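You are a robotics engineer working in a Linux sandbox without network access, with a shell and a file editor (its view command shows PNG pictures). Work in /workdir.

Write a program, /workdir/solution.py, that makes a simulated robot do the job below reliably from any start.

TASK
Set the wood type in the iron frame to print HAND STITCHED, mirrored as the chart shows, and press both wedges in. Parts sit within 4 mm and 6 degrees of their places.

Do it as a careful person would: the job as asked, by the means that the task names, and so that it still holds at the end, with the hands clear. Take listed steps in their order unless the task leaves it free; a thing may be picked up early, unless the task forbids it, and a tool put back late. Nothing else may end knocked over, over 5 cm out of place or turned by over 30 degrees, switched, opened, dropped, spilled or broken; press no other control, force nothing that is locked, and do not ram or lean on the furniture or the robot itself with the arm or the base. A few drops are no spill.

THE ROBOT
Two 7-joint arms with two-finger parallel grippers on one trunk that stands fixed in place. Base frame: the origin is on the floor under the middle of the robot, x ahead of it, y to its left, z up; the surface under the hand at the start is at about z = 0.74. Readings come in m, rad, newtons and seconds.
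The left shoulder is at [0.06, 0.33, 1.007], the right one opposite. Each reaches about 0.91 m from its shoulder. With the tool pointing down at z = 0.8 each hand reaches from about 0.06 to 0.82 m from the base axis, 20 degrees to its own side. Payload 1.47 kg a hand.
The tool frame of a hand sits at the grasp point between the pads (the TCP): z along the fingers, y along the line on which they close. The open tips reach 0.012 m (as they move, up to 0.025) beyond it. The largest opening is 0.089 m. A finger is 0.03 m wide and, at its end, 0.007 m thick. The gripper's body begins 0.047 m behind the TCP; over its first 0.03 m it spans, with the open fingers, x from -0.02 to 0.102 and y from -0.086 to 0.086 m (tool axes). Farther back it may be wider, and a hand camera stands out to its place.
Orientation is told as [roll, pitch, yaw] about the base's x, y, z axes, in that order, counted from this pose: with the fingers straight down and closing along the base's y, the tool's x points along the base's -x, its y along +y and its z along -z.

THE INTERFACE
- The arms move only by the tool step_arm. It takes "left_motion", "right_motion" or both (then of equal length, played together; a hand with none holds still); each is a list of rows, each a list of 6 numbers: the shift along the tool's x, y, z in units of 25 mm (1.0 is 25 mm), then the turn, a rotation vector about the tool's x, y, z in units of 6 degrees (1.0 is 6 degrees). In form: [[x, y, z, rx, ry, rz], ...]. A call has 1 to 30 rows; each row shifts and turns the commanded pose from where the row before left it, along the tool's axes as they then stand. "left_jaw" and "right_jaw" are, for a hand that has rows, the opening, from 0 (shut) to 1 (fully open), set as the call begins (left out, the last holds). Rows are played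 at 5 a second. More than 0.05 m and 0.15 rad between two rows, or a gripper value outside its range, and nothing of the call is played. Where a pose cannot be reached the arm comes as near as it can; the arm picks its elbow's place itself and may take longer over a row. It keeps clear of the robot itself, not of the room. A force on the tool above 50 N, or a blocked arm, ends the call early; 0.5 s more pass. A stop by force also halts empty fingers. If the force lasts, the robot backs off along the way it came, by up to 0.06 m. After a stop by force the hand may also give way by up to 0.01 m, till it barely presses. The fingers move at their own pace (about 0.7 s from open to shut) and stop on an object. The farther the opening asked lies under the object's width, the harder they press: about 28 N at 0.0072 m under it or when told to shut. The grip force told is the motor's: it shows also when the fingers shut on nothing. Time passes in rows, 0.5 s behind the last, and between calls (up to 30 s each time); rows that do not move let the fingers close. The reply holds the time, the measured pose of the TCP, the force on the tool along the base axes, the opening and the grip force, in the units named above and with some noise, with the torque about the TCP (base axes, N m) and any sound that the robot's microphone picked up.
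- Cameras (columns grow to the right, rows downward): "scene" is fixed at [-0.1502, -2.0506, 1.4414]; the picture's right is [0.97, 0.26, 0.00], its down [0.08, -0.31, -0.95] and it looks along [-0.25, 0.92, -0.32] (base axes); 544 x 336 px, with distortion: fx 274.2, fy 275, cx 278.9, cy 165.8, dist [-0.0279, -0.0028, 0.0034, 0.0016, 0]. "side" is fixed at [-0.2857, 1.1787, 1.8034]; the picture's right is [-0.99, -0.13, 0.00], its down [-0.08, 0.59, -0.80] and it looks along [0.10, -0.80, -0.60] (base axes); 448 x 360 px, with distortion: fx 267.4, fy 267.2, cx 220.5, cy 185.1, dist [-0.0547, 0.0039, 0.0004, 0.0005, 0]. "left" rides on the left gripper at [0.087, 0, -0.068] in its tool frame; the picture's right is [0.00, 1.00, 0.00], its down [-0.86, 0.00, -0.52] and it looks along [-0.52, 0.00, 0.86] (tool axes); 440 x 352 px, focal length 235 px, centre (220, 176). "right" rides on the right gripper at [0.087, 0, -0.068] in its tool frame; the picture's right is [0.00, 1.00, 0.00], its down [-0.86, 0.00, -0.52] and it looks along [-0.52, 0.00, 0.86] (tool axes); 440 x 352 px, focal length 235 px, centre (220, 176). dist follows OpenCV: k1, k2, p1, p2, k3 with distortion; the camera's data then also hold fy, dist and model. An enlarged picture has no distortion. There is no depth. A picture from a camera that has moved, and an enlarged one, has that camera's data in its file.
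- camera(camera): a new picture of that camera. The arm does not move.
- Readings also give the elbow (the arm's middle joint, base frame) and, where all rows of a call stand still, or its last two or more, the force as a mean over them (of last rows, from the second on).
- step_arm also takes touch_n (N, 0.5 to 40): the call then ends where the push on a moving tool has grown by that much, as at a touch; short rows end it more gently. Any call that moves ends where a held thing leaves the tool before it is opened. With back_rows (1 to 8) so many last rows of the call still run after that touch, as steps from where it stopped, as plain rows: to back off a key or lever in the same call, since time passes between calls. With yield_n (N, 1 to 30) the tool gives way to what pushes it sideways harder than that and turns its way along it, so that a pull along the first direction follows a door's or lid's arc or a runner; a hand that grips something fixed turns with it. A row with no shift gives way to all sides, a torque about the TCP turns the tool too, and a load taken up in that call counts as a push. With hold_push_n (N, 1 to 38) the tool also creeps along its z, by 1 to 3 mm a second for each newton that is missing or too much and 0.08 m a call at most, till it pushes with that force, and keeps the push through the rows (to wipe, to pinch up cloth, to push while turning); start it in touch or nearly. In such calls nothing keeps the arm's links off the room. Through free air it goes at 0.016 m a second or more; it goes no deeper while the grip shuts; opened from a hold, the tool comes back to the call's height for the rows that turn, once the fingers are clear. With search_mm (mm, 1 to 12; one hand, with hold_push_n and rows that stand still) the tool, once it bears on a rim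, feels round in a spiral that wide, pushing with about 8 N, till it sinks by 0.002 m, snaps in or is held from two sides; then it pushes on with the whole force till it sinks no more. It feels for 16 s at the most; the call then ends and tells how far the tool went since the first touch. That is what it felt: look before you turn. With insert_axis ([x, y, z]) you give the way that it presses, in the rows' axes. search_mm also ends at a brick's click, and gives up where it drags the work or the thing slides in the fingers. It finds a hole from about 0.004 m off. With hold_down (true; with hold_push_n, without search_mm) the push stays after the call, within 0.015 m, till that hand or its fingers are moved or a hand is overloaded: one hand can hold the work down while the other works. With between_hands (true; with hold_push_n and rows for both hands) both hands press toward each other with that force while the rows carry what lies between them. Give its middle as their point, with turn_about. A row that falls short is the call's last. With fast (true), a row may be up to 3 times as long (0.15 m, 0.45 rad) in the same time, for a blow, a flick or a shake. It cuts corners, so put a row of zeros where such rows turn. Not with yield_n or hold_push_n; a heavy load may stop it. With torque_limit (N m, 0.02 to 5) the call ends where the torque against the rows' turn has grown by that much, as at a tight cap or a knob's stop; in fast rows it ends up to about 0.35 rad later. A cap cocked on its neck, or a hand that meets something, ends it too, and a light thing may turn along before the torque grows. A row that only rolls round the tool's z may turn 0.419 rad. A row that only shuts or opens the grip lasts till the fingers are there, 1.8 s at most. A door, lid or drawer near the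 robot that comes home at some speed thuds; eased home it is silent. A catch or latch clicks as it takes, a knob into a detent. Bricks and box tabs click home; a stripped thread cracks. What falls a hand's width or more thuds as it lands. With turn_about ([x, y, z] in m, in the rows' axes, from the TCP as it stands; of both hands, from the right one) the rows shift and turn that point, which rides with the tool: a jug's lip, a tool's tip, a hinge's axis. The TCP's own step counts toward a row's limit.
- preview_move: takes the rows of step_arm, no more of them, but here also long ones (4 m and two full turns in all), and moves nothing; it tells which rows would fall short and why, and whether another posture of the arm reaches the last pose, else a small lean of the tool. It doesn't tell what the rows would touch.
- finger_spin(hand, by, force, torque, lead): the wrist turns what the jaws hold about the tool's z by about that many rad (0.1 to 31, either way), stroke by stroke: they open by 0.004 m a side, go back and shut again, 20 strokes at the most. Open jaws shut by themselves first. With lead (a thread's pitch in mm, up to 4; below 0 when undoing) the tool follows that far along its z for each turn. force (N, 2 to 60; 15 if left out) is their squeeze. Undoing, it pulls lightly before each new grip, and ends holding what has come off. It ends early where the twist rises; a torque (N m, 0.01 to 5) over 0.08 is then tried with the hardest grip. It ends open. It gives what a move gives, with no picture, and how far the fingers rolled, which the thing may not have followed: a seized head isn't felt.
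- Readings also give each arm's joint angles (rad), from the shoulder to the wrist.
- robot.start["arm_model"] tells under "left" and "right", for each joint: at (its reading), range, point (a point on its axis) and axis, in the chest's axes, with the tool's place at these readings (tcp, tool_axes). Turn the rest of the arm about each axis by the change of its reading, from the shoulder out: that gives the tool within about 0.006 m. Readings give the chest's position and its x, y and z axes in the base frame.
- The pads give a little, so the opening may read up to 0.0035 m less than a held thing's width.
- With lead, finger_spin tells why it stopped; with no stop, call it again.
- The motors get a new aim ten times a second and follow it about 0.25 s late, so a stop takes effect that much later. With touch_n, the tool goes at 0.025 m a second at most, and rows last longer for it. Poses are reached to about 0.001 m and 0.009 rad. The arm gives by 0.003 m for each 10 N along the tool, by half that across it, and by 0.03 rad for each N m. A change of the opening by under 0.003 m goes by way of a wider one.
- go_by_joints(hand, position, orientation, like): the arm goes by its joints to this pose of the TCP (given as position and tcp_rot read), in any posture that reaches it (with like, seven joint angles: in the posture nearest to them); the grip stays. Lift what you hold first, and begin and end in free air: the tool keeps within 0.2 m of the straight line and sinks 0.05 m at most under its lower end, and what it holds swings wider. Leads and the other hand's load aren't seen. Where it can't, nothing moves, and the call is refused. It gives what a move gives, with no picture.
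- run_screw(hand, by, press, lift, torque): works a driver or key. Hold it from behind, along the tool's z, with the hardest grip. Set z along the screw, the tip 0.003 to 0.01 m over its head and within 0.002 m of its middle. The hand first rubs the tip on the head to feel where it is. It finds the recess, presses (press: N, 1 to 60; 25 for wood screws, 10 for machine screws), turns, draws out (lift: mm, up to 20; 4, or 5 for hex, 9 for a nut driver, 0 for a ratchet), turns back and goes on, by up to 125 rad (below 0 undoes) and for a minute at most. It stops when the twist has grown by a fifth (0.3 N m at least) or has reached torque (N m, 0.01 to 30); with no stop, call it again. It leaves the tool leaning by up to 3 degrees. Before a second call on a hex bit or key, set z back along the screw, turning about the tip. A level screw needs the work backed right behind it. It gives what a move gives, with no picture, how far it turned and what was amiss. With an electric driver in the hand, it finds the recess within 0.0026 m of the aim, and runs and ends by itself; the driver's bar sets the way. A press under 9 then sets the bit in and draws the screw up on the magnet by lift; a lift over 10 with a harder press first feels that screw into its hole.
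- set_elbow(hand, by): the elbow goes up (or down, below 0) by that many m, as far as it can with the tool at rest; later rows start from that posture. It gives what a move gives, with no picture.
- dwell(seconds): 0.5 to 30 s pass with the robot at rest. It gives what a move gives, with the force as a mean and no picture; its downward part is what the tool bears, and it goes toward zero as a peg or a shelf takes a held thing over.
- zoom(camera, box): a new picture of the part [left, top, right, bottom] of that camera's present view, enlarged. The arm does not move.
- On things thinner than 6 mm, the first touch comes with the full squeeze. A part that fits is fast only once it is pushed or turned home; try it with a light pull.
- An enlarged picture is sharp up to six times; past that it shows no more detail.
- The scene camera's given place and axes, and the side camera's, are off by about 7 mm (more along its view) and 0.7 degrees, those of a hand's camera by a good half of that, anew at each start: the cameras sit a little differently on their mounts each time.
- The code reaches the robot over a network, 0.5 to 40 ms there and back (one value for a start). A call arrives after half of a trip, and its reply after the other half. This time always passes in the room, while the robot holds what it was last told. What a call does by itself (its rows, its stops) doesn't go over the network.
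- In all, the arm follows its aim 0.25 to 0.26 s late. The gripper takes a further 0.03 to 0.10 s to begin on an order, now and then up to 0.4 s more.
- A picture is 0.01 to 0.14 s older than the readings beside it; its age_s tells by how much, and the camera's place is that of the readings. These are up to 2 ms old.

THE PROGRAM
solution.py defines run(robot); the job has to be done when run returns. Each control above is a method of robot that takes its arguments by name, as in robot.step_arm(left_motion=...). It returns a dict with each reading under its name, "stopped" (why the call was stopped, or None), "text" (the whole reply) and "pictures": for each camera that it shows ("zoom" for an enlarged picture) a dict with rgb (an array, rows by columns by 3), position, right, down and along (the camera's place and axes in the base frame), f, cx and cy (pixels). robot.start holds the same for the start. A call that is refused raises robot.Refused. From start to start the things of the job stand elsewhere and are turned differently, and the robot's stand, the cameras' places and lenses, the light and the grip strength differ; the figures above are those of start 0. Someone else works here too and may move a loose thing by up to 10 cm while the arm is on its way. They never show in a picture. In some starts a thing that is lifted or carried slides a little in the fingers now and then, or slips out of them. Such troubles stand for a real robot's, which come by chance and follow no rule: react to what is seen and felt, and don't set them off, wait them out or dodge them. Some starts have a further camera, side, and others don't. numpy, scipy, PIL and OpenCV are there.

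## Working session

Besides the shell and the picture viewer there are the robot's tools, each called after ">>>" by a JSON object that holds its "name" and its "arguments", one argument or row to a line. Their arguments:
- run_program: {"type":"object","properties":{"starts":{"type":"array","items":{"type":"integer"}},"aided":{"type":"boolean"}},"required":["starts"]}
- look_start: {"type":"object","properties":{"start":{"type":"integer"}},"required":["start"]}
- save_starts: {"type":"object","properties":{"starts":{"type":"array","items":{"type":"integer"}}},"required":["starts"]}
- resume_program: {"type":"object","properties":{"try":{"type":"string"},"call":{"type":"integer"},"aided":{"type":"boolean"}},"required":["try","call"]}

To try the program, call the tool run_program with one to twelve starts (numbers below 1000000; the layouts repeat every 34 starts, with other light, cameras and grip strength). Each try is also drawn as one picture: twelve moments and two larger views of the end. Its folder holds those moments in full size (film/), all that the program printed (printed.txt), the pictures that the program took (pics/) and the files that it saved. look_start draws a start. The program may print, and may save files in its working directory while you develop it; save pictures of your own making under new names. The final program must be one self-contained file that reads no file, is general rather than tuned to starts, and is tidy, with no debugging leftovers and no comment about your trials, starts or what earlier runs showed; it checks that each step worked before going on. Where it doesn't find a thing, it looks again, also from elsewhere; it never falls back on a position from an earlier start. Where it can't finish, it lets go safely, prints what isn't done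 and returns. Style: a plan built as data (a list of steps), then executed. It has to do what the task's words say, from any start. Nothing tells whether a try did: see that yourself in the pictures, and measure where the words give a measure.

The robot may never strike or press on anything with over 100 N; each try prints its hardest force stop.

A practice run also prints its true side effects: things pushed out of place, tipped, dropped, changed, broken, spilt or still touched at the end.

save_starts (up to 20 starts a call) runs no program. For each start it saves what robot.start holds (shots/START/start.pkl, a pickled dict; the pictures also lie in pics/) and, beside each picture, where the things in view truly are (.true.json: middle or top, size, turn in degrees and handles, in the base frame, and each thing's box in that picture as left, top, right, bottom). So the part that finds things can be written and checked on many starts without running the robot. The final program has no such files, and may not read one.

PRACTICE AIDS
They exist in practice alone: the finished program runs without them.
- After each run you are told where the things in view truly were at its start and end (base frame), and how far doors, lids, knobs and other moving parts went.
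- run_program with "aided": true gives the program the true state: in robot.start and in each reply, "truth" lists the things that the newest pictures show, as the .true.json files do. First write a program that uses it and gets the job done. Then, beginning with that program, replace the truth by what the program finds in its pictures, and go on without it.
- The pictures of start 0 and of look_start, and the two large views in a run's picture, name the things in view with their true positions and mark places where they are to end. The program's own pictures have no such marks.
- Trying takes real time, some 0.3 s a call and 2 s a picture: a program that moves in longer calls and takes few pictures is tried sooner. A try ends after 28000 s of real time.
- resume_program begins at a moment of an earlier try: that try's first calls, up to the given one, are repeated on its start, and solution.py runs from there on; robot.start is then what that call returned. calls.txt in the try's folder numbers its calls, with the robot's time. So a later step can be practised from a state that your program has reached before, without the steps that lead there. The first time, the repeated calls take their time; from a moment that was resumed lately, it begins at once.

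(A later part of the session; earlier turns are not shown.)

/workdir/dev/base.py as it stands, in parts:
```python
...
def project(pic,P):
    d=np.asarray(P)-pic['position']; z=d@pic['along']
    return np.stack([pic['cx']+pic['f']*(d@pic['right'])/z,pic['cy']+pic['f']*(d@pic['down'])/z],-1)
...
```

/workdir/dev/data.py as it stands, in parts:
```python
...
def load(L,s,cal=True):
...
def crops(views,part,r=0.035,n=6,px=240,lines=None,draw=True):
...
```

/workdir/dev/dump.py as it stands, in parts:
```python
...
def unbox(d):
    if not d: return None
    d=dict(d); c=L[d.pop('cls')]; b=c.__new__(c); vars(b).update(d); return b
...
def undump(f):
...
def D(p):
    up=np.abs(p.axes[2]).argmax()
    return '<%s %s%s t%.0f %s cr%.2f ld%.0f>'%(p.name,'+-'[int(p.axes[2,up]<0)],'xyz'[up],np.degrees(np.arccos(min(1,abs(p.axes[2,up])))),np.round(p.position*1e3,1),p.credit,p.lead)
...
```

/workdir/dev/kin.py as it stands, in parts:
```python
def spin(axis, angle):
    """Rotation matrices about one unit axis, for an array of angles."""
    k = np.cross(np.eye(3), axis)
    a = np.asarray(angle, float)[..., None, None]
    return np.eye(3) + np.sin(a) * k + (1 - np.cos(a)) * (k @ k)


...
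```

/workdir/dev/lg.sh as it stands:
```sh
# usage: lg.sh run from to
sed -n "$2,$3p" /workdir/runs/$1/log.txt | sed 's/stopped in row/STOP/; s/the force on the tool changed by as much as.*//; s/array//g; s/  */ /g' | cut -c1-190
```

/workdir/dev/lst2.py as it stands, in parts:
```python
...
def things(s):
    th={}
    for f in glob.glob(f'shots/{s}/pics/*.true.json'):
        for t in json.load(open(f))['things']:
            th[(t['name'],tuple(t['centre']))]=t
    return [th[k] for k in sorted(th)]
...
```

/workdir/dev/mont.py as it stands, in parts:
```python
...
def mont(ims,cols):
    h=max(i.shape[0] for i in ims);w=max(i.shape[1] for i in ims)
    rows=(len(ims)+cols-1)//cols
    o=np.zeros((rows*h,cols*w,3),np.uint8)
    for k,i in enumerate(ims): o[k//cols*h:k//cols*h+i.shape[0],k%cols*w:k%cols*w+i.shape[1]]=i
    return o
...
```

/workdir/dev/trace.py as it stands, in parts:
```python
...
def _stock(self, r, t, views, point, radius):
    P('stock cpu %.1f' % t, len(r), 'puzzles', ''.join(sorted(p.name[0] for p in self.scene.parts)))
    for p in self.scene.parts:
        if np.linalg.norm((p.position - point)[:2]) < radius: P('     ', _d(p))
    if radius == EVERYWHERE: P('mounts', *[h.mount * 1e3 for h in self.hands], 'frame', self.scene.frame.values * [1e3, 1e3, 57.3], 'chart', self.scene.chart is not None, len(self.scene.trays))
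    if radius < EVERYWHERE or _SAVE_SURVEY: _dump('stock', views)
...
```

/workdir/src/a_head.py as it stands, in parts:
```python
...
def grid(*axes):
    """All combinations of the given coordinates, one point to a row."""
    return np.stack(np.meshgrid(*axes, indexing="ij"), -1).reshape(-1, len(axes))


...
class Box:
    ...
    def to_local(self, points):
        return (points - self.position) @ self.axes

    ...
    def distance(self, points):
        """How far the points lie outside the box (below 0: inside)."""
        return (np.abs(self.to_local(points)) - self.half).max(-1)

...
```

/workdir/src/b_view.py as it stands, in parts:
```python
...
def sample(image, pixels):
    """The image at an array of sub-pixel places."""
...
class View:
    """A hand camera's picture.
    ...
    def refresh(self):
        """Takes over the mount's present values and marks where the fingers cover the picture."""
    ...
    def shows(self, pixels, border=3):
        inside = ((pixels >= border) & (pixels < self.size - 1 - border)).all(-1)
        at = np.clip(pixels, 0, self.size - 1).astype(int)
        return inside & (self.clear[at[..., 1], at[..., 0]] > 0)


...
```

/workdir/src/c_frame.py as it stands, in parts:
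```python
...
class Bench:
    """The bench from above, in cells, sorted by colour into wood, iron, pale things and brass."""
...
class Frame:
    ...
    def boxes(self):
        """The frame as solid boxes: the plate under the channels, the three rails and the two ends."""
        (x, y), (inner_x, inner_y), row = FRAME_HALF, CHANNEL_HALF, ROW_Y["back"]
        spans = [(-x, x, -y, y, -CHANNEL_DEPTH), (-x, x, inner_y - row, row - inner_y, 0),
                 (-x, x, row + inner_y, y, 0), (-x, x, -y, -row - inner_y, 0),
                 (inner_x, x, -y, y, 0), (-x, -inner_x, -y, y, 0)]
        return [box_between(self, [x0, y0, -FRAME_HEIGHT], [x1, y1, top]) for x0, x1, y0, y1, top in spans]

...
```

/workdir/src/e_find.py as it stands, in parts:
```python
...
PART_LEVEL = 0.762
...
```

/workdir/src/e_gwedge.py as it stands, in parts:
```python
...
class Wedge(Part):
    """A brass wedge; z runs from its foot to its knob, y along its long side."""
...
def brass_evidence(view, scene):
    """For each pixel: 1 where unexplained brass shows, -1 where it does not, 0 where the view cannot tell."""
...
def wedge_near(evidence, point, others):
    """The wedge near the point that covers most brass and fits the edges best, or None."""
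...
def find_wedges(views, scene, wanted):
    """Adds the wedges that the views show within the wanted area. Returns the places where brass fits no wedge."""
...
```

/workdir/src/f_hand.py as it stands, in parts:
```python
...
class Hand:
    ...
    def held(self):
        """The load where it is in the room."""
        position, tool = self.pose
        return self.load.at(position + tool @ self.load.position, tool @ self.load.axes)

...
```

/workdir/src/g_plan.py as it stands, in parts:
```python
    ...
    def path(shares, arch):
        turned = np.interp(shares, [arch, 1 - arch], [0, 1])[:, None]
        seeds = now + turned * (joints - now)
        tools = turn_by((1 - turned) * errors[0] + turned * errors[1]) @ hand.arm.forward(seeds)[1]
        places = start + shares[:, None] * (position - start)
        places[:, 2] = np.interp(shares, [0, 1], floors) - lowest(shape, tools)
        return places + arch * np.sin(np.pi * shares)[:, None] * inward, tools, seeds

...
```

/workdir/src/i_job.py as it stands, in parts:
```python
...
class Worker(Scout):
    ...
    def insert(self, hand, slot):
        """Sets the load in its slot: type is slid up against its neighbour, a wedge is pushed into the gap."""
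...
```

View /workdir/runs/016_start10/film.png

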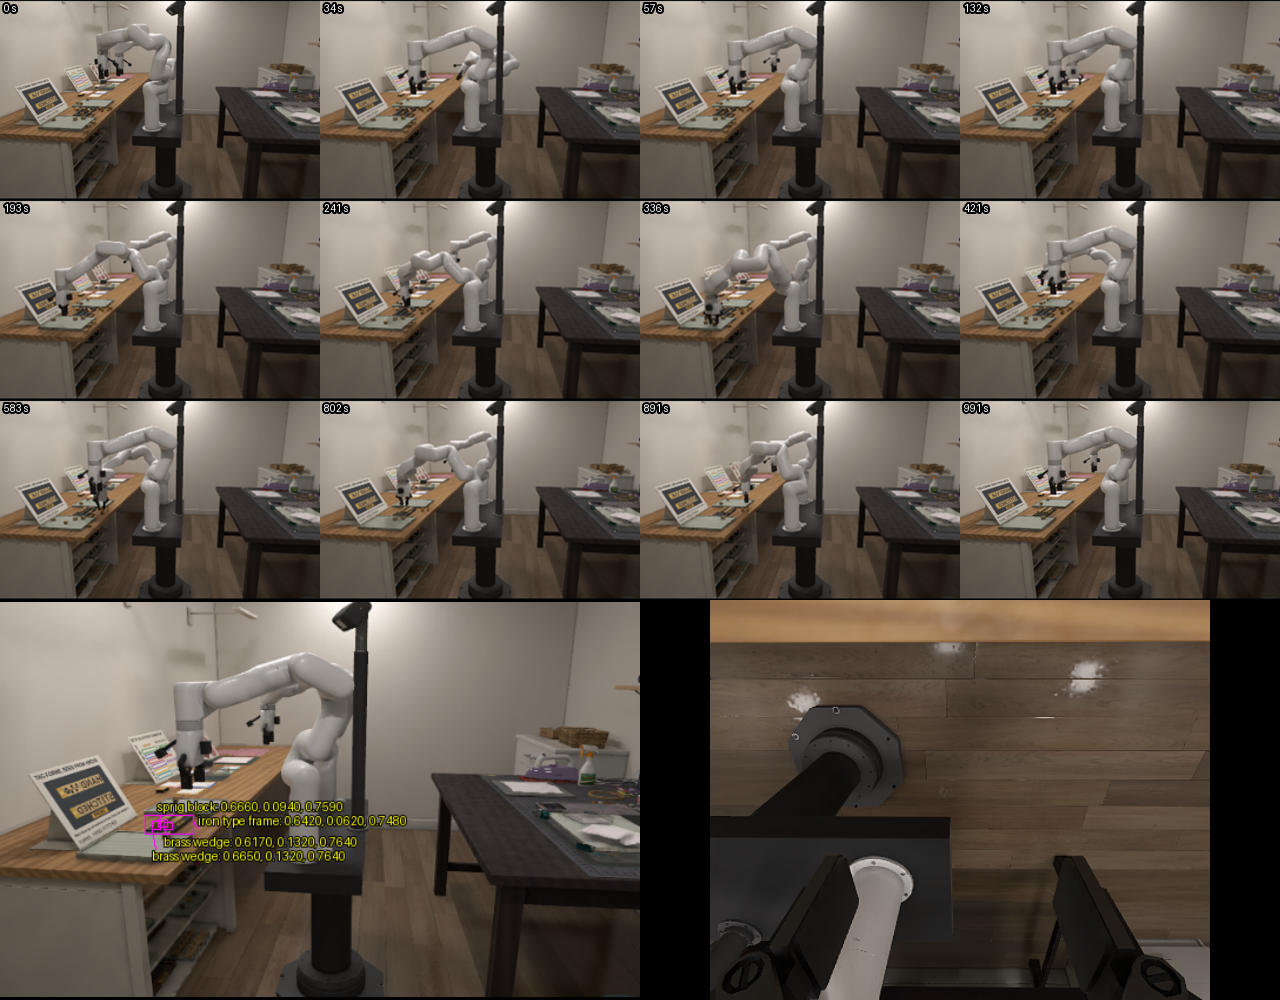

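```bash
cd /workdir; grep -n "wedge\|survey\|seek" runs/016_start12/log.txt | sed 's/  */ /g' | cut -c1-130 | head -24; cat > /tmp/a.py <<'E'
import sys; sys.path.insert(0,'/workdir/dev')
from dump import *
job,sc,views=undump('runs/016_start12/d01_stock.pkl')
w=Wedge([.595,-.449,.748],spin(Z,np.radians(134))@spin(Y,np.pi/2))
print([(t.position,np.degrees(np.arctan2(t.axes[1,0],t.axes[0,0]))) for t in sc.trays],[t.to_local(w.position)*1e3 for t in sc.trays])
ev={v:brass_evidence(v,sc) for v in views if v.shows(v.project(w.position))}
r=wedge_near(ev,np.r_[w.position[:2],PART_LEVEL],sc.boxes()); print(r and D(r))
cv2.imwrite('v/a.png',mont(crops(views,r or w,draw=bool(r),px=260),6))
for f in sorted(glob.glob('runs/016_start12/d*_stock.pkl')):
    job,sc,views=undump(f)
    if len(views)>10:
        print(f,find_wedges(views,sc,lambda p:np.abs(p[...,1])<.6),[D(p) for p in sc.parts if p.name=='wedge'])
E
python /tmp/a.py
```

```text
2: 0.0 #0 survey
21: 103.0 #251 <wedge +z t0 [ 741. -249.4 773.6] yaw57 cr0.61 ld0>
199: 446.3 #505 survey
212: 550.4 #755 <wedge +z t0 [ 741.1 -249.4 773.6] yaw57 cr0.62 ld0>
420: 873.1 #985 STEP set wedge (place 6 from the right in the back row)
421: 873.1 #985 plan <wedge +z t0 [ 741.1 -249.4 773.6] yaw57 cr0.62 ld0> m1.2 {right c5.9 w24 tiltB0 FINAL [604. 59. 764.]} cpu 0
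422: 873.1 #985 transfer <wedge +z t0 [ 741.1 -249.4 773.6] yaw57 cr0.62 ld0> {right c5.9 w24 tiltB0 FINAL [604. 59. 764.]} wedge 
423: 883.9 #991 confirm True <wedge +z t0 [ 741.4 -249.4 773.6] yaw58 cr0.82 ld0> moved [ 0.4 -0. -0. ] 0.2 deg local ERR [0.4 0.6
428: 894.4 #998 insert right wedge (place 6 from the right in the back row)
429: 894.4 #998 enter right wedge (place 6 from the right in the back row) 0
437: 902.2 #1004 release right <wedge +z t0 [603.4 59.2 764. ] yaw96 cr0.67 ld0>
439: 905.3 #1008 confirm True <wedge +z t0 [603.5 60.1 764. ] yaw97 cr0.70 ld0> moved [-0.5 1.1 0. ] 0.3 deg local [-70.5 24. 7. ]
440: 905.3 #1008 STEP press wedge (place 6 from the right in the back row)
441: 905.3 #1008 push_down wedge (place 6 from the right in the back row) 12
445: 913.5 #1012 STEP set wedge (place 9 from the right in the front row)
446: 913.5 #1012 seek
455: 935.4 #1028 seek
465: 957.4 #1041 seek
474: 978.9 #1054 seek
483:1001.5 #1067 seek
491:1026.2 #1082 seek
498:1047.8 #1097 seek
508:1070.1 #1110 seek
514:1092.4 #1123 seek
[(array([0.6 , 0.26, 0.75]), np.float64(0.062144333325638935)), (array([ 0.62, -0.3 ,  0.75]), np.float64(1.7739832787916816))] [array([  -1.13, -704.36,   -2.5 ]), array([ -27.22, -147.97,   -2.5 ])]
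<wedge -x t1 [ 595.3 -448.4  748.4] cr0.63 ld0>
runs/016_start12/d01_stock.pkl [] ['<wedge +z t0 [ 741.  -249.4  773.6] cr0.61 ld0>']
runs/016_start12/d05_stock.pkl [] ['<wedge +z t0 [ 741.1 -249.4  773.6] cr0.62 ld0>']
runs/016_start12/d14_stock.pkl [] ['<wedge +z t0 [603.3  58.8 764.9] cr0.55 ld0>']
runs/016_start12/d23_stock.pkl [] ['<wedge +z t0 [603.5  58.7 764.9] cr0.55 ld0>']
```

View /workdir/v/a.png

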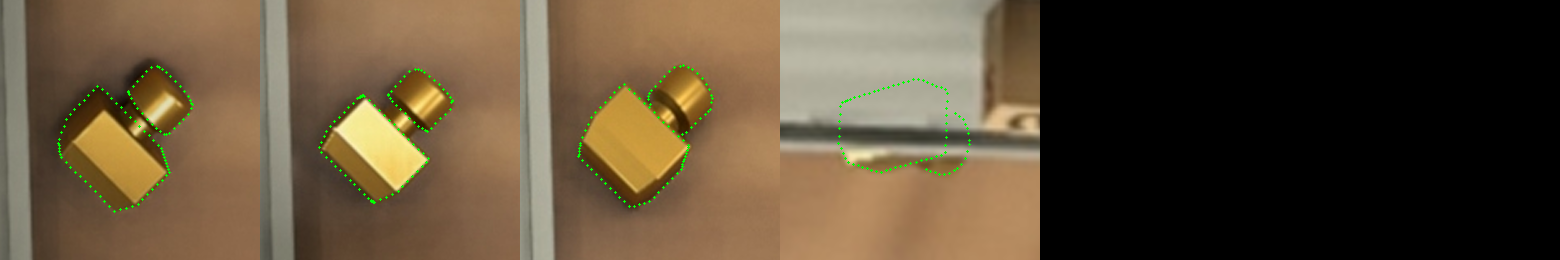

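```bash
cd /workdir && cat > /tmp/a.py <<'E'
import sys; sys.path.insert(0,'/workdir/dev')
from dump import *
cells=grid(Bench.XS,Bench.YS,[0])
for f in sorted(glob.glob('runs/01[46]_start*/d01_stock.pkl')):
    job,sc,views=undump(f); s=int(re.search(r'start(\d+)',f).group(1))
    sc.parts=[p for p in sc.parts if p.name!='wedge']
    W=[np.array(t['centre']) for t in things(s) if t['name']=='brass wedge']
    ev={v:brass_evidence(v,sc) for v in views}; out=[]
    for zs in ([.762],[.75,.763,.776]):
        ds=[]
        for z in zs:
            total, seen = np.zeros((2, len(cells)), np.float32)
            for view, brass in ev.items():
                px=view.project(cells+z*Z); sh=view.shows(px); total+=sh*np.maximum(sample(brass,px),0); seen+=sh
            ds.append(cv2.GaussianBlur((total/np.maximum(seen,2)).reshape(len(Bench.XS),-1),(0,0),3).ravel())
        d=np.max(ds,0)*(np.abs(cells[:,1])<.6)*(sc.chart.distance(cells+.762*Z)>0)
        near=[np.linalg.norm((cells-w)[:,:2],axis=1)<.035 for w in W]
        rest=d*~np.any(near,0); out.append('%s false %.2f %s'%(np.round([d[n].max() for n in near],2),rest.max(),cells[rest.argmax(),:2]))
    print(s,*out,sep=' | ')
E
python /tmp/a.py
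```

```text
0 | [0.67 0.73] false 0.33 [ 0.35 -0.43] | [0.68 0.75] false 0.42 [ 0.35 -0.45]
3 | [0.65 0.71] false 0.26 [ 0.64 -0.6 ] | [0.67 0.7 ] false 0.27 [ 0.69 -0.6 ]
7 | [0.68 0.75] false 0.29 [ 0.69 -0.51] | [0.75 0.76] false 0.36 [ 0.69 -0.56]
9 | [0.64 0.56] false 0.30 [ 0.69 -0.51] | [0.72 0.7 ] false 0.36 [ 0.69 -0.57]
0 | [0.67 0.72] false 0.35 [ 0.35 -0.43] | [0.68 0.74] false 0.42 [ 0.35 -0.45]
10 | [0.65 0.66] false 0.38 [ 0.74 -0.46] | [0.72 0.71] false 0.44 [ 0.74 -0.47]
12 | [0.4 0.6] false 0.42 [ 0.69 -0.56] | [0.43 0.65] false 0.46 [ 0.69 -0.56]
18 | [0.68 0.72] false 0.25 [ 0.61 -0.42] | [0.68 0.73] false 0.33 [ 0.64 -0.57]
27 | [0.58 0.65] false 0.27 [ 0.69 -0.6 ] | [0.62 0.65] false 0.29 [ 0.69 -0.6 ]
33 | [0.56 0.75] false 0.28 [ 0.69 -0.47] | [0.57 0.76] false 0.35 [ 0.69 -0.52]
```

```bash
cd /workdir && sh dev/lg.sh 016_start0 186 206; echo; sh dev/lg.sh 016_start0 370 384; echo; sh dev/lg.sh 016_start18 326 341;  echo; sh dev/lg.sh 016_start18 399 412; echo; sh dev/lg.sh 016_start33 42 55
```

```text
 429.2 #470 enter left S (place 1 from the right in the front row) 0.0030
 431.5 #471 move 3 {'touch_n': 6} [ 64.9 -24.7 28.5] F [-0.3 -0.3 -0.9] 
 433.0 #472 move 5 {'touch_n': 5} [ 66.5 -24.5 14.6] F [-0.7 0.3 0.3] 
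 433.0 #474 held sh [ 0. 0.3 -0.5] turn 0 cr 1.14 ERR [-0.4 0.1 -1. ] tilt 0/2
 433.0 #474 frame [-0.11 -0.63 -0.1 ] share 0.90
 434.9 #475 move 8 {'touch_n': 4} [ 66.3 -23.8 10.3] F [-0.8 0.3 0.3] STOP 5 (left hand): 
 435.9 #476 move 2 {'touch_n': 5} [ 67.5 -24.4 14. ] F [-0.2 -0.3 -1.2] 
 435.9 #478 held sh [ 0. 0.1 -0.4] turn 0 cr 1.16 ERR [-1.1 -0.5 -0.6] tilt 0/2
 435.9 #478 frame [-0.14 -0.06 -0.1 ] share 0.96
 437.6 #479 move 7 {'touch_n': 4} [ 66.6 -24. 10.2] F [0.4 0.3 0.7] STOP 4 (left hand): 
 447.5 #480 move 2 {'hold_push_n': 5, 'search_mm': 2.5} [ 60.2 -26.6 0.8] F [-9.9 4. 10.6] 
 449.0 #481 move 12 {'touch_n': 3} [ 60.5 -26.9 0.9] F [-1.1 0.5 1. ] STOP 5 (left hand): 
 449.0 #481 release left <S +z t0 [471. -60.5 758.5] yaw-94 cr1.16 ld1020>
 452.0 #485 frame [ 0. -1.18 -0.64] share 0.98
 452.0 #485 confirm False <S +z t0 [466.9 -50.6 758.5] yaw-94 cr1.16 ld1020> moved [0. 0. 0.] 0.0 deg local [ 60.5 -26.9 1.5] ERR [-2.1 0.4 -0.5] tilt 0/0
 452.0 #485 SETBACK S does not rest as it was put
 452.0 #485 dumped d02_setback.pkl
 452.0 #485 explore [466.9 -50.6 758.5] 0.0350
 474.5 #500 frame [-0.1 -0.37 0.15] share 0.92
 474.5 #500 stock cpu 0.8 0 puzzles ACDDEHHIKLNRSTTsww
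 474.5 #500 <S +z t0 [469.9 -50.7 758.5] yaw-94 cr0.96 ld50>

 732.9 #700 move 2 {'touch_n': 5} [-38.2 -23.5 14.6] F [-0.4 0. -0.4] 
 733.8 #701 move 2 {'touch_n': 5} [-37.8 -24.5 13.2] F [ 0. 0.2 -0.1] 
 734.7 #702 move 2 {'touch_n': 5} [-37.1 -23.9 14.2] F [0.4 0.3 0.3] 
 735.8 #703 move 7 {'touch_n': 4} [-37.2 -23.8 12.8] F [-0.6 0.8 0.5] STOP 3 (left hand): 
 739.5 #704 move 2 {'hold_push_n': 5, 'search_mm': 2.5} [-37.4 -25. 3.1] F [0. 0.1 1.4] STOP 2 (left hand): it sank and bears again, or is held from two 
 740.6 #705 move 7 {'touch_n': 3} [-37.1 -25. 3.1] F [ 0.5 -0.3 -0.4] STOP 3 (left hand): 
 740.6 #705 release left <E +z t0 [475.8 41.9 758.5] yaw-94 cr0.91 ld1023>
 743.6 #709 frame [ 0.29 0.25 -0.01] share 0.99
 743.6 #709 confirm False <E +z t0 [475.3 46.1 758.5] yaw-94 cr0.91 ld1023> moved [0. 0. 0.] 0.0 deg local [-37.1 -25. 1.5] ERR [-0.7 2.1 -0.5] tilt 0/0
 743.6 #709 SETBACK E does not rest as it was put
 743.6 #709 dumped d04_setback.pkl
 743.6 #709 explore [475.3 46.1 758.5] 0.0350
 765.5 #724 frame [-0.45 0.35 -0.04] share 0.93
 765.5 #724 stock cpu 1.2 1 puzzles ACDDEHHIKLNRSTTsww
 765.5 #724 <H +z t0 [475.4 23.5 759.1] yaw-94 cr1.06 ld63>

 681.2 #649 confirm True <C +z t0 [561. 16.1 758.5] yaw-83 cr1.02 ld48> moved [ 0.4 0.1 -0. ] 0.8 deg local [ 5.6 -23.6 1.5] ERR [-0. 0.1 -0.5] tilt 0/0
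 681.2 #649 STEP set H (place 6 from the right in the front row)
 681.2 #649 plan <H +z t0 [373.1 317.3 752.3] yaw89 cr1.12 ld40> m1.2 {left c4.0 w21 tiltB0 stage [435. 100. 752.]} {right c4.5 w24 tiltB0 FINAL [559. 36. 758.]} cpu 0.7
 681.2 #649 transfer <H +z t0 [373.1 317.3 752.3] yaw89 cr1.12 ld40> {left c4.0 w21 tiltB0 stage [435. 100. 752.]} H (place 6 from the right in the front row)
 685.7 #652 confirm True <H +z t0 [373. 317.2 752.3] yaw90 cr1.15 ld52> moved [-0.1 -0.1 0. ] 0.4 deg local ERR [-0. 0.2 0.3] tilt 0/0
 691.2 #655 picked True opening 21.2 F [ 0.7 0.1 -0.5]
 698.1 #659 held sh [-0. 0.5 -3.4] turn -2 cr 1.02 ERR [-2. -0.1 4. ] tilt 2/0
 698.1 #659 lower left {left c4.0 w21 tiltB0 stage [435. 100. 752.]}
 703.4 #661 move 10 {'touch_n': 3.5} [ -92. -138.3 -1.1] F [-0.5 -1. 0.7] STOP 8 (left hand): 
 703.4 #661 SETBACK H met something on its way down
 703.4 #661 dumped d04_setback.pkl
 703.4 #661 put_away left
 705.3 #664 held sh [-0. 0.6 -0.1] turn 0 cr 1.01 ERR [-2.4 0.1 3.9] tilt 0/2
 707.6 #667 held sh [-0. -0.1 0.4] turn 0 cr 1.04 ERR [-1.4 0.8 3.4] tilt 0/2
 707.6 #667 lower left {left c7.0 w21 tiltB2 stage [450. 70. 752.]}
 712.6 #669 move 8 {'touch_n': 3.5} [ -61.3 -128. -1.4] F [-0.4 -0.2 0.5] STOP 7 (left hand): 

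 822.8 #752 held sh [ 0. -0.3 0.2] turn 1 cr 1.10 ERR [-0.2 0. -0.4] tilt 1/0
 822.8 #752 frame [-0. -0.14 -0.18] share 0.81
 822.8 #752 frame [ 2.35 0.09 -0.01] share 0.83
 825.5 #753 move 8 {'touch_n': 4} [-52.1 -23.9 2.2] F [-0.5 1.3 0.4] 
 826.8 #754 move 4 {'touch_n': 3} [-51.3 -23.7 2.7] F [0.5 0.6 0.2] 
 826.8 #754 release right <D +z t0 [554.7 68.8 758.5] yaw-84 cr1.10 ld1018>
 829.9 #758 frame [-2.85 0.14 0.13] share 0.90
 829.9 #758 confirm False <D +z t0 [554.6 72.8 758.5] yaw-84 cr1.10 ld1018> moved [0. 0. 0.] 0.0 deg local [-51.3 -23.7 1.5] ERR [ 0.6 1.8 -0.5] tilt 0/0
 829.9 #758 SETBACK D does not rest as it was put
 829.9 #758 dumped d06_setback.pkl
 829.9 #758 explore [554.6 72.8 758.5] 0.0350
 852.1 #773 frame [ 0.27 0.09 -0.09] share 0.88
 852.1 #773 stock cpu 0.7 0 puzzles ACDDEHHIKLNRSTTsww
 852.1 #773 <E +z t0 [556.5 54.2 759.1] yaw-84 cr1.11 ld55>

 179.8 #286 confirm True <sprig +z t0 [522.8 401.2 767.5] yaw120 cr1.19 ld317> moved [-1.4 1.5 -0. ] 0.4 deg local ERR [-0.2 -0.8 -0.5] tilt 0/0
 179.8 #286 transfer <E +y t32 [529.7 20.4 763.4] yaw-150 cr1.04 ld28> {left c8.0 w16 tiltB30 stage [630. 400. 768.]}
 189.3 #290 confirm True <E +y t32 [529.9 19.8 763.4] yaw-150 cr1.12 ld55> moved [ 0.2 -0.6 -0. ] 0.4 deg local [-40.6 22.9 6.4] ERR [-0.1 -0.2 0.4] tilt 58/58
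 194.7 #293 picked True opening 15.8 F [ 0.6 -0.4 0.7]
 202.3 #297 held sh [ 0. -0.1 -2.3] turn -10 cr 0.80 ERR [ 0.1 -0.1 4. ] tilt 9/3
 202.3 #297 lower left {left c8.0 w16 tiltB30 stage [630. 400. 768.]}
 207.2 #299 move 9 {'touch_n': 3.5} [ 224.1 -267.2 15.6] F [0.2 0.1 0. ] STOP 7 (left hand): 
 207.2 #299 SETBACK E met something on its way down
 207.2 #299 dumped d02_setback.pkl
 207.2 #299 put_away left
 209.0 #302 held sh [ 0. -0.2 0.4] turn -1 cr 0.72 ERR [-0.2 -0.2 3.1] tilt 1/7
 210.7 #305 held sh [ 0. -0.1 -0.5] turn -1 cr 0.78 ERR [-0.9 -0.4 3.5] tilt 1/7
 210.7 #305 lower left {left c9.8 w16 tiltB40 stage [630. 340. 768.]}
 215.4 #307 move 9 {'touch_n': 3.5} [ 175.3 -234.7 16. ] F [-0.2 0. -0.1] STOP 7 (left hand): 
```

```bash
cd /workdir && cat > dev/held.py <<'E'
import sys; sys.path.insert(0,'/workdir/dev')
from dump import *
def mkview(v):
    w=View.__new__(View); w.rgb=cv2.imdecode(v['png'],1); w.f=v['f']; w.centre=v['centre']; w.size=np.array(w.rgb.shape[1::-1]); w.told=v['told']; w.mount=v['mount']; w.opening=v['opening']; w.wood=v['wood']; w.refresh(); return w
def records(pat='016'):
    for f in sorted(glob.glob(f'/workdir/runs/{pat}*/held.pkl')):
        s=re.search(r'start(\d+)',f).group(1); last=None
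        with open(f,'rb') as h:
            while True:
                try: r=pickle.load(h)
                except EOFError: break
                r['s']=s; r['part']=unbox(r['part']); r['fit']=unbox(r['fit'])
                r['first']=last is None or r['t']-last['t']>14 or r['part'].name!=last['part'].name
                last=r
                if r['truth']: yield r
def tilt(p): return np.degrees(np.arccos(np.clip(p.axes[2,2],-1,1)))
def err(r,p): return (p.position-r['truth']['centre'])@r['tool']*1e3
if __name__=='__main__':
    R=list(records(sys.argv[1] if sys.argv[1:] else '016')); F=[r for r in R if r['first']]
    print(len(R),len(F),'none',sum(r['fit'] is None for r in R))
    for nm,S in(('first',F),('later',[r for r in R if not r['first']])):
        a=np.array([err(r,r['part']) for r in S]); b=np.array([err(r,r['fit'] or r['part']) for r in S])
        print(nm,'prior med',np.median(a,0),'sd',a.std(0),'fit med',np.median(b,0),'sd',b.std(0))
    for i,r in enumerate(R):
        p,f=r['part'],r['fit'] or r['part']; a,b=err(r,p),err(r,f)
        if r['first'] and (np.abs(a).max()>1.6 or np.abs(b).max()>1.6 or abs(tilt(p)-r['truth']['tilt'])>3.5 or abs(tilt(f)-r['truth']['tilt'])>3.5 or not r['fit']):
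            print(i,r['s'],'%.0f'%r['t'],p.name,'prior',a.round(1),'fit',b.round(1),'tilt p/f/true %.0f %.0f %.0f'%(tilt(p),tilt(f),r['truth']['tilt']),'cr %.2f'%f.credit if r['fit'] else 'NONE')
E
python dev/held.py
```

```text
255 130 none 1
first prior med [-0.09 -0.05 -0.35] sd [0.94 0.66 0.68] fit med [-0.09 -0.06 -0.53] sd [0.94 0.6  1.2 ]
later prior med [-0.07 -0.11 -0.56] sd [0.93 0.79 1.25] fit med [-0.07 -0.06 -0.58] sd [0.93 0.64 1.14]
16 0 429 S prior [-0.6  0.5  0.5] fit [-0.6  0.9  1.8] tilt p/f/true 0 1 1 cr 1.12
24 0 568 I prior [-1.5  1.5 -0.3] fit [-1.5  1.7  1.9] tilt p/f/true 0 0 1 cr 0.80
35 0 724 E prior [-1.6  1.  -1.3] fit [-1.6 -0.3  2. ] tilt p/f/true 0 8 0 cr 0.96
42 0 849 wedge prior [ 1.5  0.2 -0.4] fit [ 1.5  0.  -1.8] tilt p/f/true 0 1 1 cr 0.74
46 10 250 D prior [1.3 0.2 0. ] fit [ 1.3  0.  -0.9] tilt p/f/true 0 8 4 cr 1.25
47 10 278 H prior [ 1.1 -1.3 -0.3] fit [ 1.1 -0.5 -2.5] tilt p/f/true 0 3 2 cr 0.92
80 10 815 D prior [ 1.4  0.5 -0.1] fit [ 1.4 -0.5 -1.6] tilt p/f/true 0 0 1 cr 1.10
92 12 205 E prior [ 0.4  0.3 -1.1] fit [ 0.4  0.6 -2.2] tilt p/f/true 0 0 0 cr 1.06
93 12 234 H prior [-0.6 -0.4 -2.4] fit [-0.6 -0.3  0.3] tilt p/f/true 0 1 0 cr 1.11
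101 12 326 D prior [ 1.4 -0.4 -1.6] fit [ 1.4  0.1 -3.3] tilt p/f/true 0 2 0 cr 0.87
119 12 769 C prior [ 0.5  0.5 -0.8] fit [ 0.5  0.5 -2.2] tilt p/f/true 0 1 0 cr 0.80
121 12 796 H prior [-0.3  1.1 -3. ] fit [-0.3  1.  -1.2] tilt p/f/true 0 1 1 cr 0.85
126 12 854 D prior [-0.5  1.3 -3.8] fit [-0.5  1.2 -1.2] tilt p/f/true 0 0 1 cr 0.66
131 18 171 wedge prior [ 0.7  0.  -1. ] fit [ 0.7  0.3 -2.6] tilt p/f/true 0 1 0 cr 0.82
132 18 202 C prior [-2.8 -0.1 -0.4] fit [-2.8 -0.9  1. ] tilt p/f/true 0 1 0 cr 1.05
133 18 228 H prior [-2.3  0.6 -0.5] fit [-2.3 -0.1  1.2] tilt p/f/true 0 1 0 cr 1.21
136 18 274 A prior [ 1.  -0.8 -0.4] fit [ 1.   0.4 -4.2] tilt p/f/true 0 6 1 cr 0.62
145 18 396 sprig prior [-1.2 -0.3 -0.7] fit [-1.2 -0.4 -1.8] tilt p/f/true 0 3 1 cr 0.92
152 18 544 I prior [ 0.7 -0.  -0.5] fit [ 0.7  0.9 -1.6] tilt p/f/true 0 1 0 cr 0.95
155 18 610 T prior [ 0.3  1.1 -0.4] fit [ 0.3  0.3 -2.1] tilt p/f/true 0 2 0 cr 0.68
161 18 698 H prior [ 1.8  0.4 -0.6] fit [ 1.8  0.9 -4. ] tilt p/f/true 0 2 0 cr 1.02
186 27 449 sprig prior [ 1.  -0.2 -1.5] fit [ 1.  -0.3 -2.6] tilt p/f/true 90 82 90 cr 0.92
197 27 637 I prior [-1.7 -0.7  0.8] fit [-1.7 -0.1  0.1] tilt p/f/true 0 2 1 cr 1.21
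203 27 729 H prior [ 0.9  0.  -0.8] fit [ 0.9 -0.  -2.2] tilt p/f/true 0 1 0 cr 0.94
205 27 758 E prior [ 1.2 -1.3 -0.8] fit [ 1.2 -1.6 -2.3] tilt p/f/true 90 96 90 cr 0.77
207 27 823 E prior [-1.8 -0.5  0.4] fit [-1.8  0.1  0.3] tilt p/f/true 0 1 0 cr 1.25
215 33 148 S prior [ 1.8  0.4 -0.7] fit [ 1.8 -0.1 -3.2] tilt p/f/true 0 1 0 cr 0.95
216 33 172 sprig prior [-2.  -0.1  0.1] fit [-2.  -0.9  2. ] tilt p/f/true 0 2 0 cr 0.86
217 33 202 E prior [ 2.   0.2 -1.1] fit [ 2.   0.1 -3.4] tilt p/f/true 0 9 3 cr 0.80
227 33 388 D prior [-2.2 -0.3 -0.3] fit [-2.2 -0.4  2.7] tilt p/f/true 0 8 0 cr 0.98
230 33 419 sprig prior [-1.6 -1.1  0.2] fit [-1.6 -0.2  0.2] tilt p/f/true 0 1 0 cr 1.14
240 33 556 C prior [-1.9  0.2 -0.1] fit [-1.9 -0.5  3.6] tilt p/f/true 0 5 1 cr 0.83
249 33 685 D prior [-2.4 -0.  -1. ] fit [-2.4 -0.5  2. ] tilt p/f/true 0 2 0 cr 0.93
```

```bash
cd /workdir && awk '$1>185 && $1<232' runs/016_start18/track.txt | sed 's/  */ /g' | cut -c1-150; sh dev/lg.sh 016_start18 44 66 | grep "confirm\|held"
```

```text
185.1 play left 1 free ok [ 0.3 0.1 -0.5] [-2. 4. 1.6] [] [-0.47 -0.48 0.01 2.34 0. 1.28 -0.47]
190.1 play left 22 free ok [ 0.3 -0.9 -0.6] [ 0.8 3.3 -5.3] [] [ 0.17 0.35 0.34 1.97 -0.16 0.84 -2.02]
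190.1 view left [0. 0. 0.] 0.0
192.1 play left 3 free ok [ 0.9 -0.1 -1.3] [ 3.5 2.6 -5.2] ['touch_n'] [ 0.18 0.41 0.32 1.99 -0.18 0.77 -1.99]
194.1 play left 7 free ok [-1. -0.5 -0.2] [-2.9 3.5 -3. ] ['touch_n'] [ 0.18 0.46 0.31 2.01 -0.21 0.7 -1.98]
195.4 play left 3 free ok [-1.3 -0.5 -0.8] [-2.9 3.5 -3. ] [] [ 0.18 0.46 0.31 2.01 -0.21 0.7 -1.98]
197.1 play left 6 load ok [ 0. -0.3 -2.1] [-2.9 3.5 -3. ] [] [ 0.16 0.37 0.34 1.99 -0.16 0.81 -2.01]
201.9 play left 21 load ok [-0.3 -0.4 -0.8] [ 0.2 -1.5 -4.6] [] [ 0.22 0.25 -0.09 2.09 0.02 0.79 0.11]
201.9 view left [0. 0. 0.] 0.0
204.7 play left 3 load ok [ 0.2 -1.3 -0.5] [2.1 3.8 1. ] ['touch_n'] [ 0.21 0.33 -0.08 2.12 0.04 0.68 0.11]
207.1 play left 9 load STOP [ 0.3 -0.6 0.4] [ 2.1 2.1 -2.6] ['touch_n'] [ 0.21 0.37 -0.08 2.14 0.04 0.61 0.1 ]
208.4 play left 3 load ok [0. 0. 0.] [0. 0. 0.] [] [ 0.21 0.37 -0.08 2.14 0.04 0.61 0.1 ]
210.2 play left 6 free ok [0.3 0.3 0.4] [-0. -1. 2.] [] [ 0.21 0.25 -0.08 2.1 0.02 0.77 0.11]
210.2 view left [0. 0. 0.] 0.0
216.0 play left 22 free ok [ 0.4 -0.7 -0.6] [0.5 4. 5.2] [] [ 0.09 0.62 0.38 1.57 -0.26 1. -2.04]
216.0 view left [0. 0. 0.] 0.0
218.0 play left 3 free ok [0.8 0.6 0.3] [ 0.9 -0.5 5.6] ['touch_n'] [ 0.1 0.66 0.37 1.6 -0.28 0.93 -2.03]
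220.2 play left 8 free ok [-0.2 0.2 0.6] [ 1.9 -2.2 5. ] ['touch_n'] [ 0.11 0.7 0.36 1.62 -0.3 0.87 -2.02]
221.9 play left 3 free ok [-0.2 0.2 0.6] [ 1.9 -2.2 5. ] [] [ 0.11 0.7 0.36 1.62 -0.3 0.87 -2.02]
223.7 play left 6 load ok [-0.8 0. 1.3] [1.9 3.6 5. ] [] [ 0.09 0.63 0.38 1.59 -0.27 0.98 -2.04]
228.4 play left 21 load ok [-1.3 0.3 0.8] [-0.1 3.6 1.4] [] [ 0.08 0.34 -0.11 1.97 0.05 0.83 -0.06]
228.4 view left [0. 0. 0.] 0.0
231.1 play left 3 load ok [-1.7 -0.4 -0.2] [-2.1 0.1 5. ] ['touch_n'] [ 0.08 0.41 -0.1 1.99 0.06 0.75 -0.06]
 210.2 #301 confirm True <C +z t0 [557.2 266.1 767.5] yaw-90 cr1.22 ld58> moved [ 1.9 0.4 -0. ] 0.1 deg local ERR [-0.8 0.1 -0.5] tilt 0/0
 216.0 #304 confirm True <H +z t0 [620.5 95.5 769.4] yaw121 cr1.24 ld60> moved [0.3 0.1 0. ] 0.2 deg local [-67. 44.3 12.4] ERR [0.5 0.5 0.4] tilt 0/0
 228.4 #311 held sh [ 0. -0.7 1.6] turn 1 cr 1.21 ERR [-2.3 0.1 -1.2] tilt 1/0
 236.5 #317 confirm True <H +z t0 [587.4 340.1 767.5] yaw-90 cr1.26 ld60> moved [ 1.5 0.2 -0. ] 0.1 deg local ERR [-0.6 0.1 -0.5] tilt 0/0
 237.9 #320 confirm True <H +z t0 [587.4 340.3 767.5] yaw-90 cr1.24 ld61> moved [ 0. 0.2 -0. ] 0.0 deg local ERR [-0.6 0.3 -0.5] tilt 0/0
 248.3 #327 held sh [-0. -0.1 -0.6] turn 1 cr 1.11 ERR [ 0. -0.6 1. ] tilt 1/1
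```

```bash
cd /workdir; ls; wc -l src/*.py dev/*.py; cat dev/mk.sh; ls runs
```

```text
data
dev
pics
runs
shots
solution.py
src
start0
v
   175 src/a_head.py
   149 src/b_view.py
   156 src/c_frame.py
   212 src/d_part.py
   147 src/e_find.py
   154 src/e_gwedge.py
   125 src/e_scene.py
   166 src/f_hand.py
   327 src/g_plan.py
   210 src/h_bench.py
   344 src/i_job.py
    49 dev/base.py
    57 dev/cal0.py
    13 dev/chroma.py
    39 dev/data.py
    35 dev/dump.py
    16 dev/e1.py
    30 dev/e2.py
    38 dev/e3.py
    32 dev/e4.py
     4 dev/ed.py
    27 dev/held.py
    18 dev/ins.py
    58 dev/kin.py
    11 dev/lst.py
    19 dev/lst2.py
    13 dev/mkscene.py
     4 dev/mm.py
    15 dev/mont.py
    85 dev/p1.py
    30 dev/p2.py
    25 dev/p3.py
    44 dev/p4.py
    18 dev/p5.py
    17 dev/t_cal.py
    21 dev/t_find.py
    28 dev/t_glyph.py
    19 dev/t_held.py
    44 dev/t_plan.py
    22 dev/t_wedge.py
   142 dev/trace.py
  3138 total
cd /workdir; cat src/*.py dev/trace.py > solution.py; python -c "import ast;ast.parse(open('solution.py').read())" && wc -l solution.py
002_start1
004_start0
005_start0
006_start0
007_start26
007_start60
007_start94
008_start1
008_start10
008_start11
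008_start12
008_start18
008_start23
008_start27
008_start28
008_start3
008_start32
008_start33
008_start9
009_start7
010_start7
011_start7
012_start0
012_start7
013_start7
014_start0
014_start3
014_start7
014_start9
016_start0
016_start10
016_start12
016_start18
016_start27
016_start33
```

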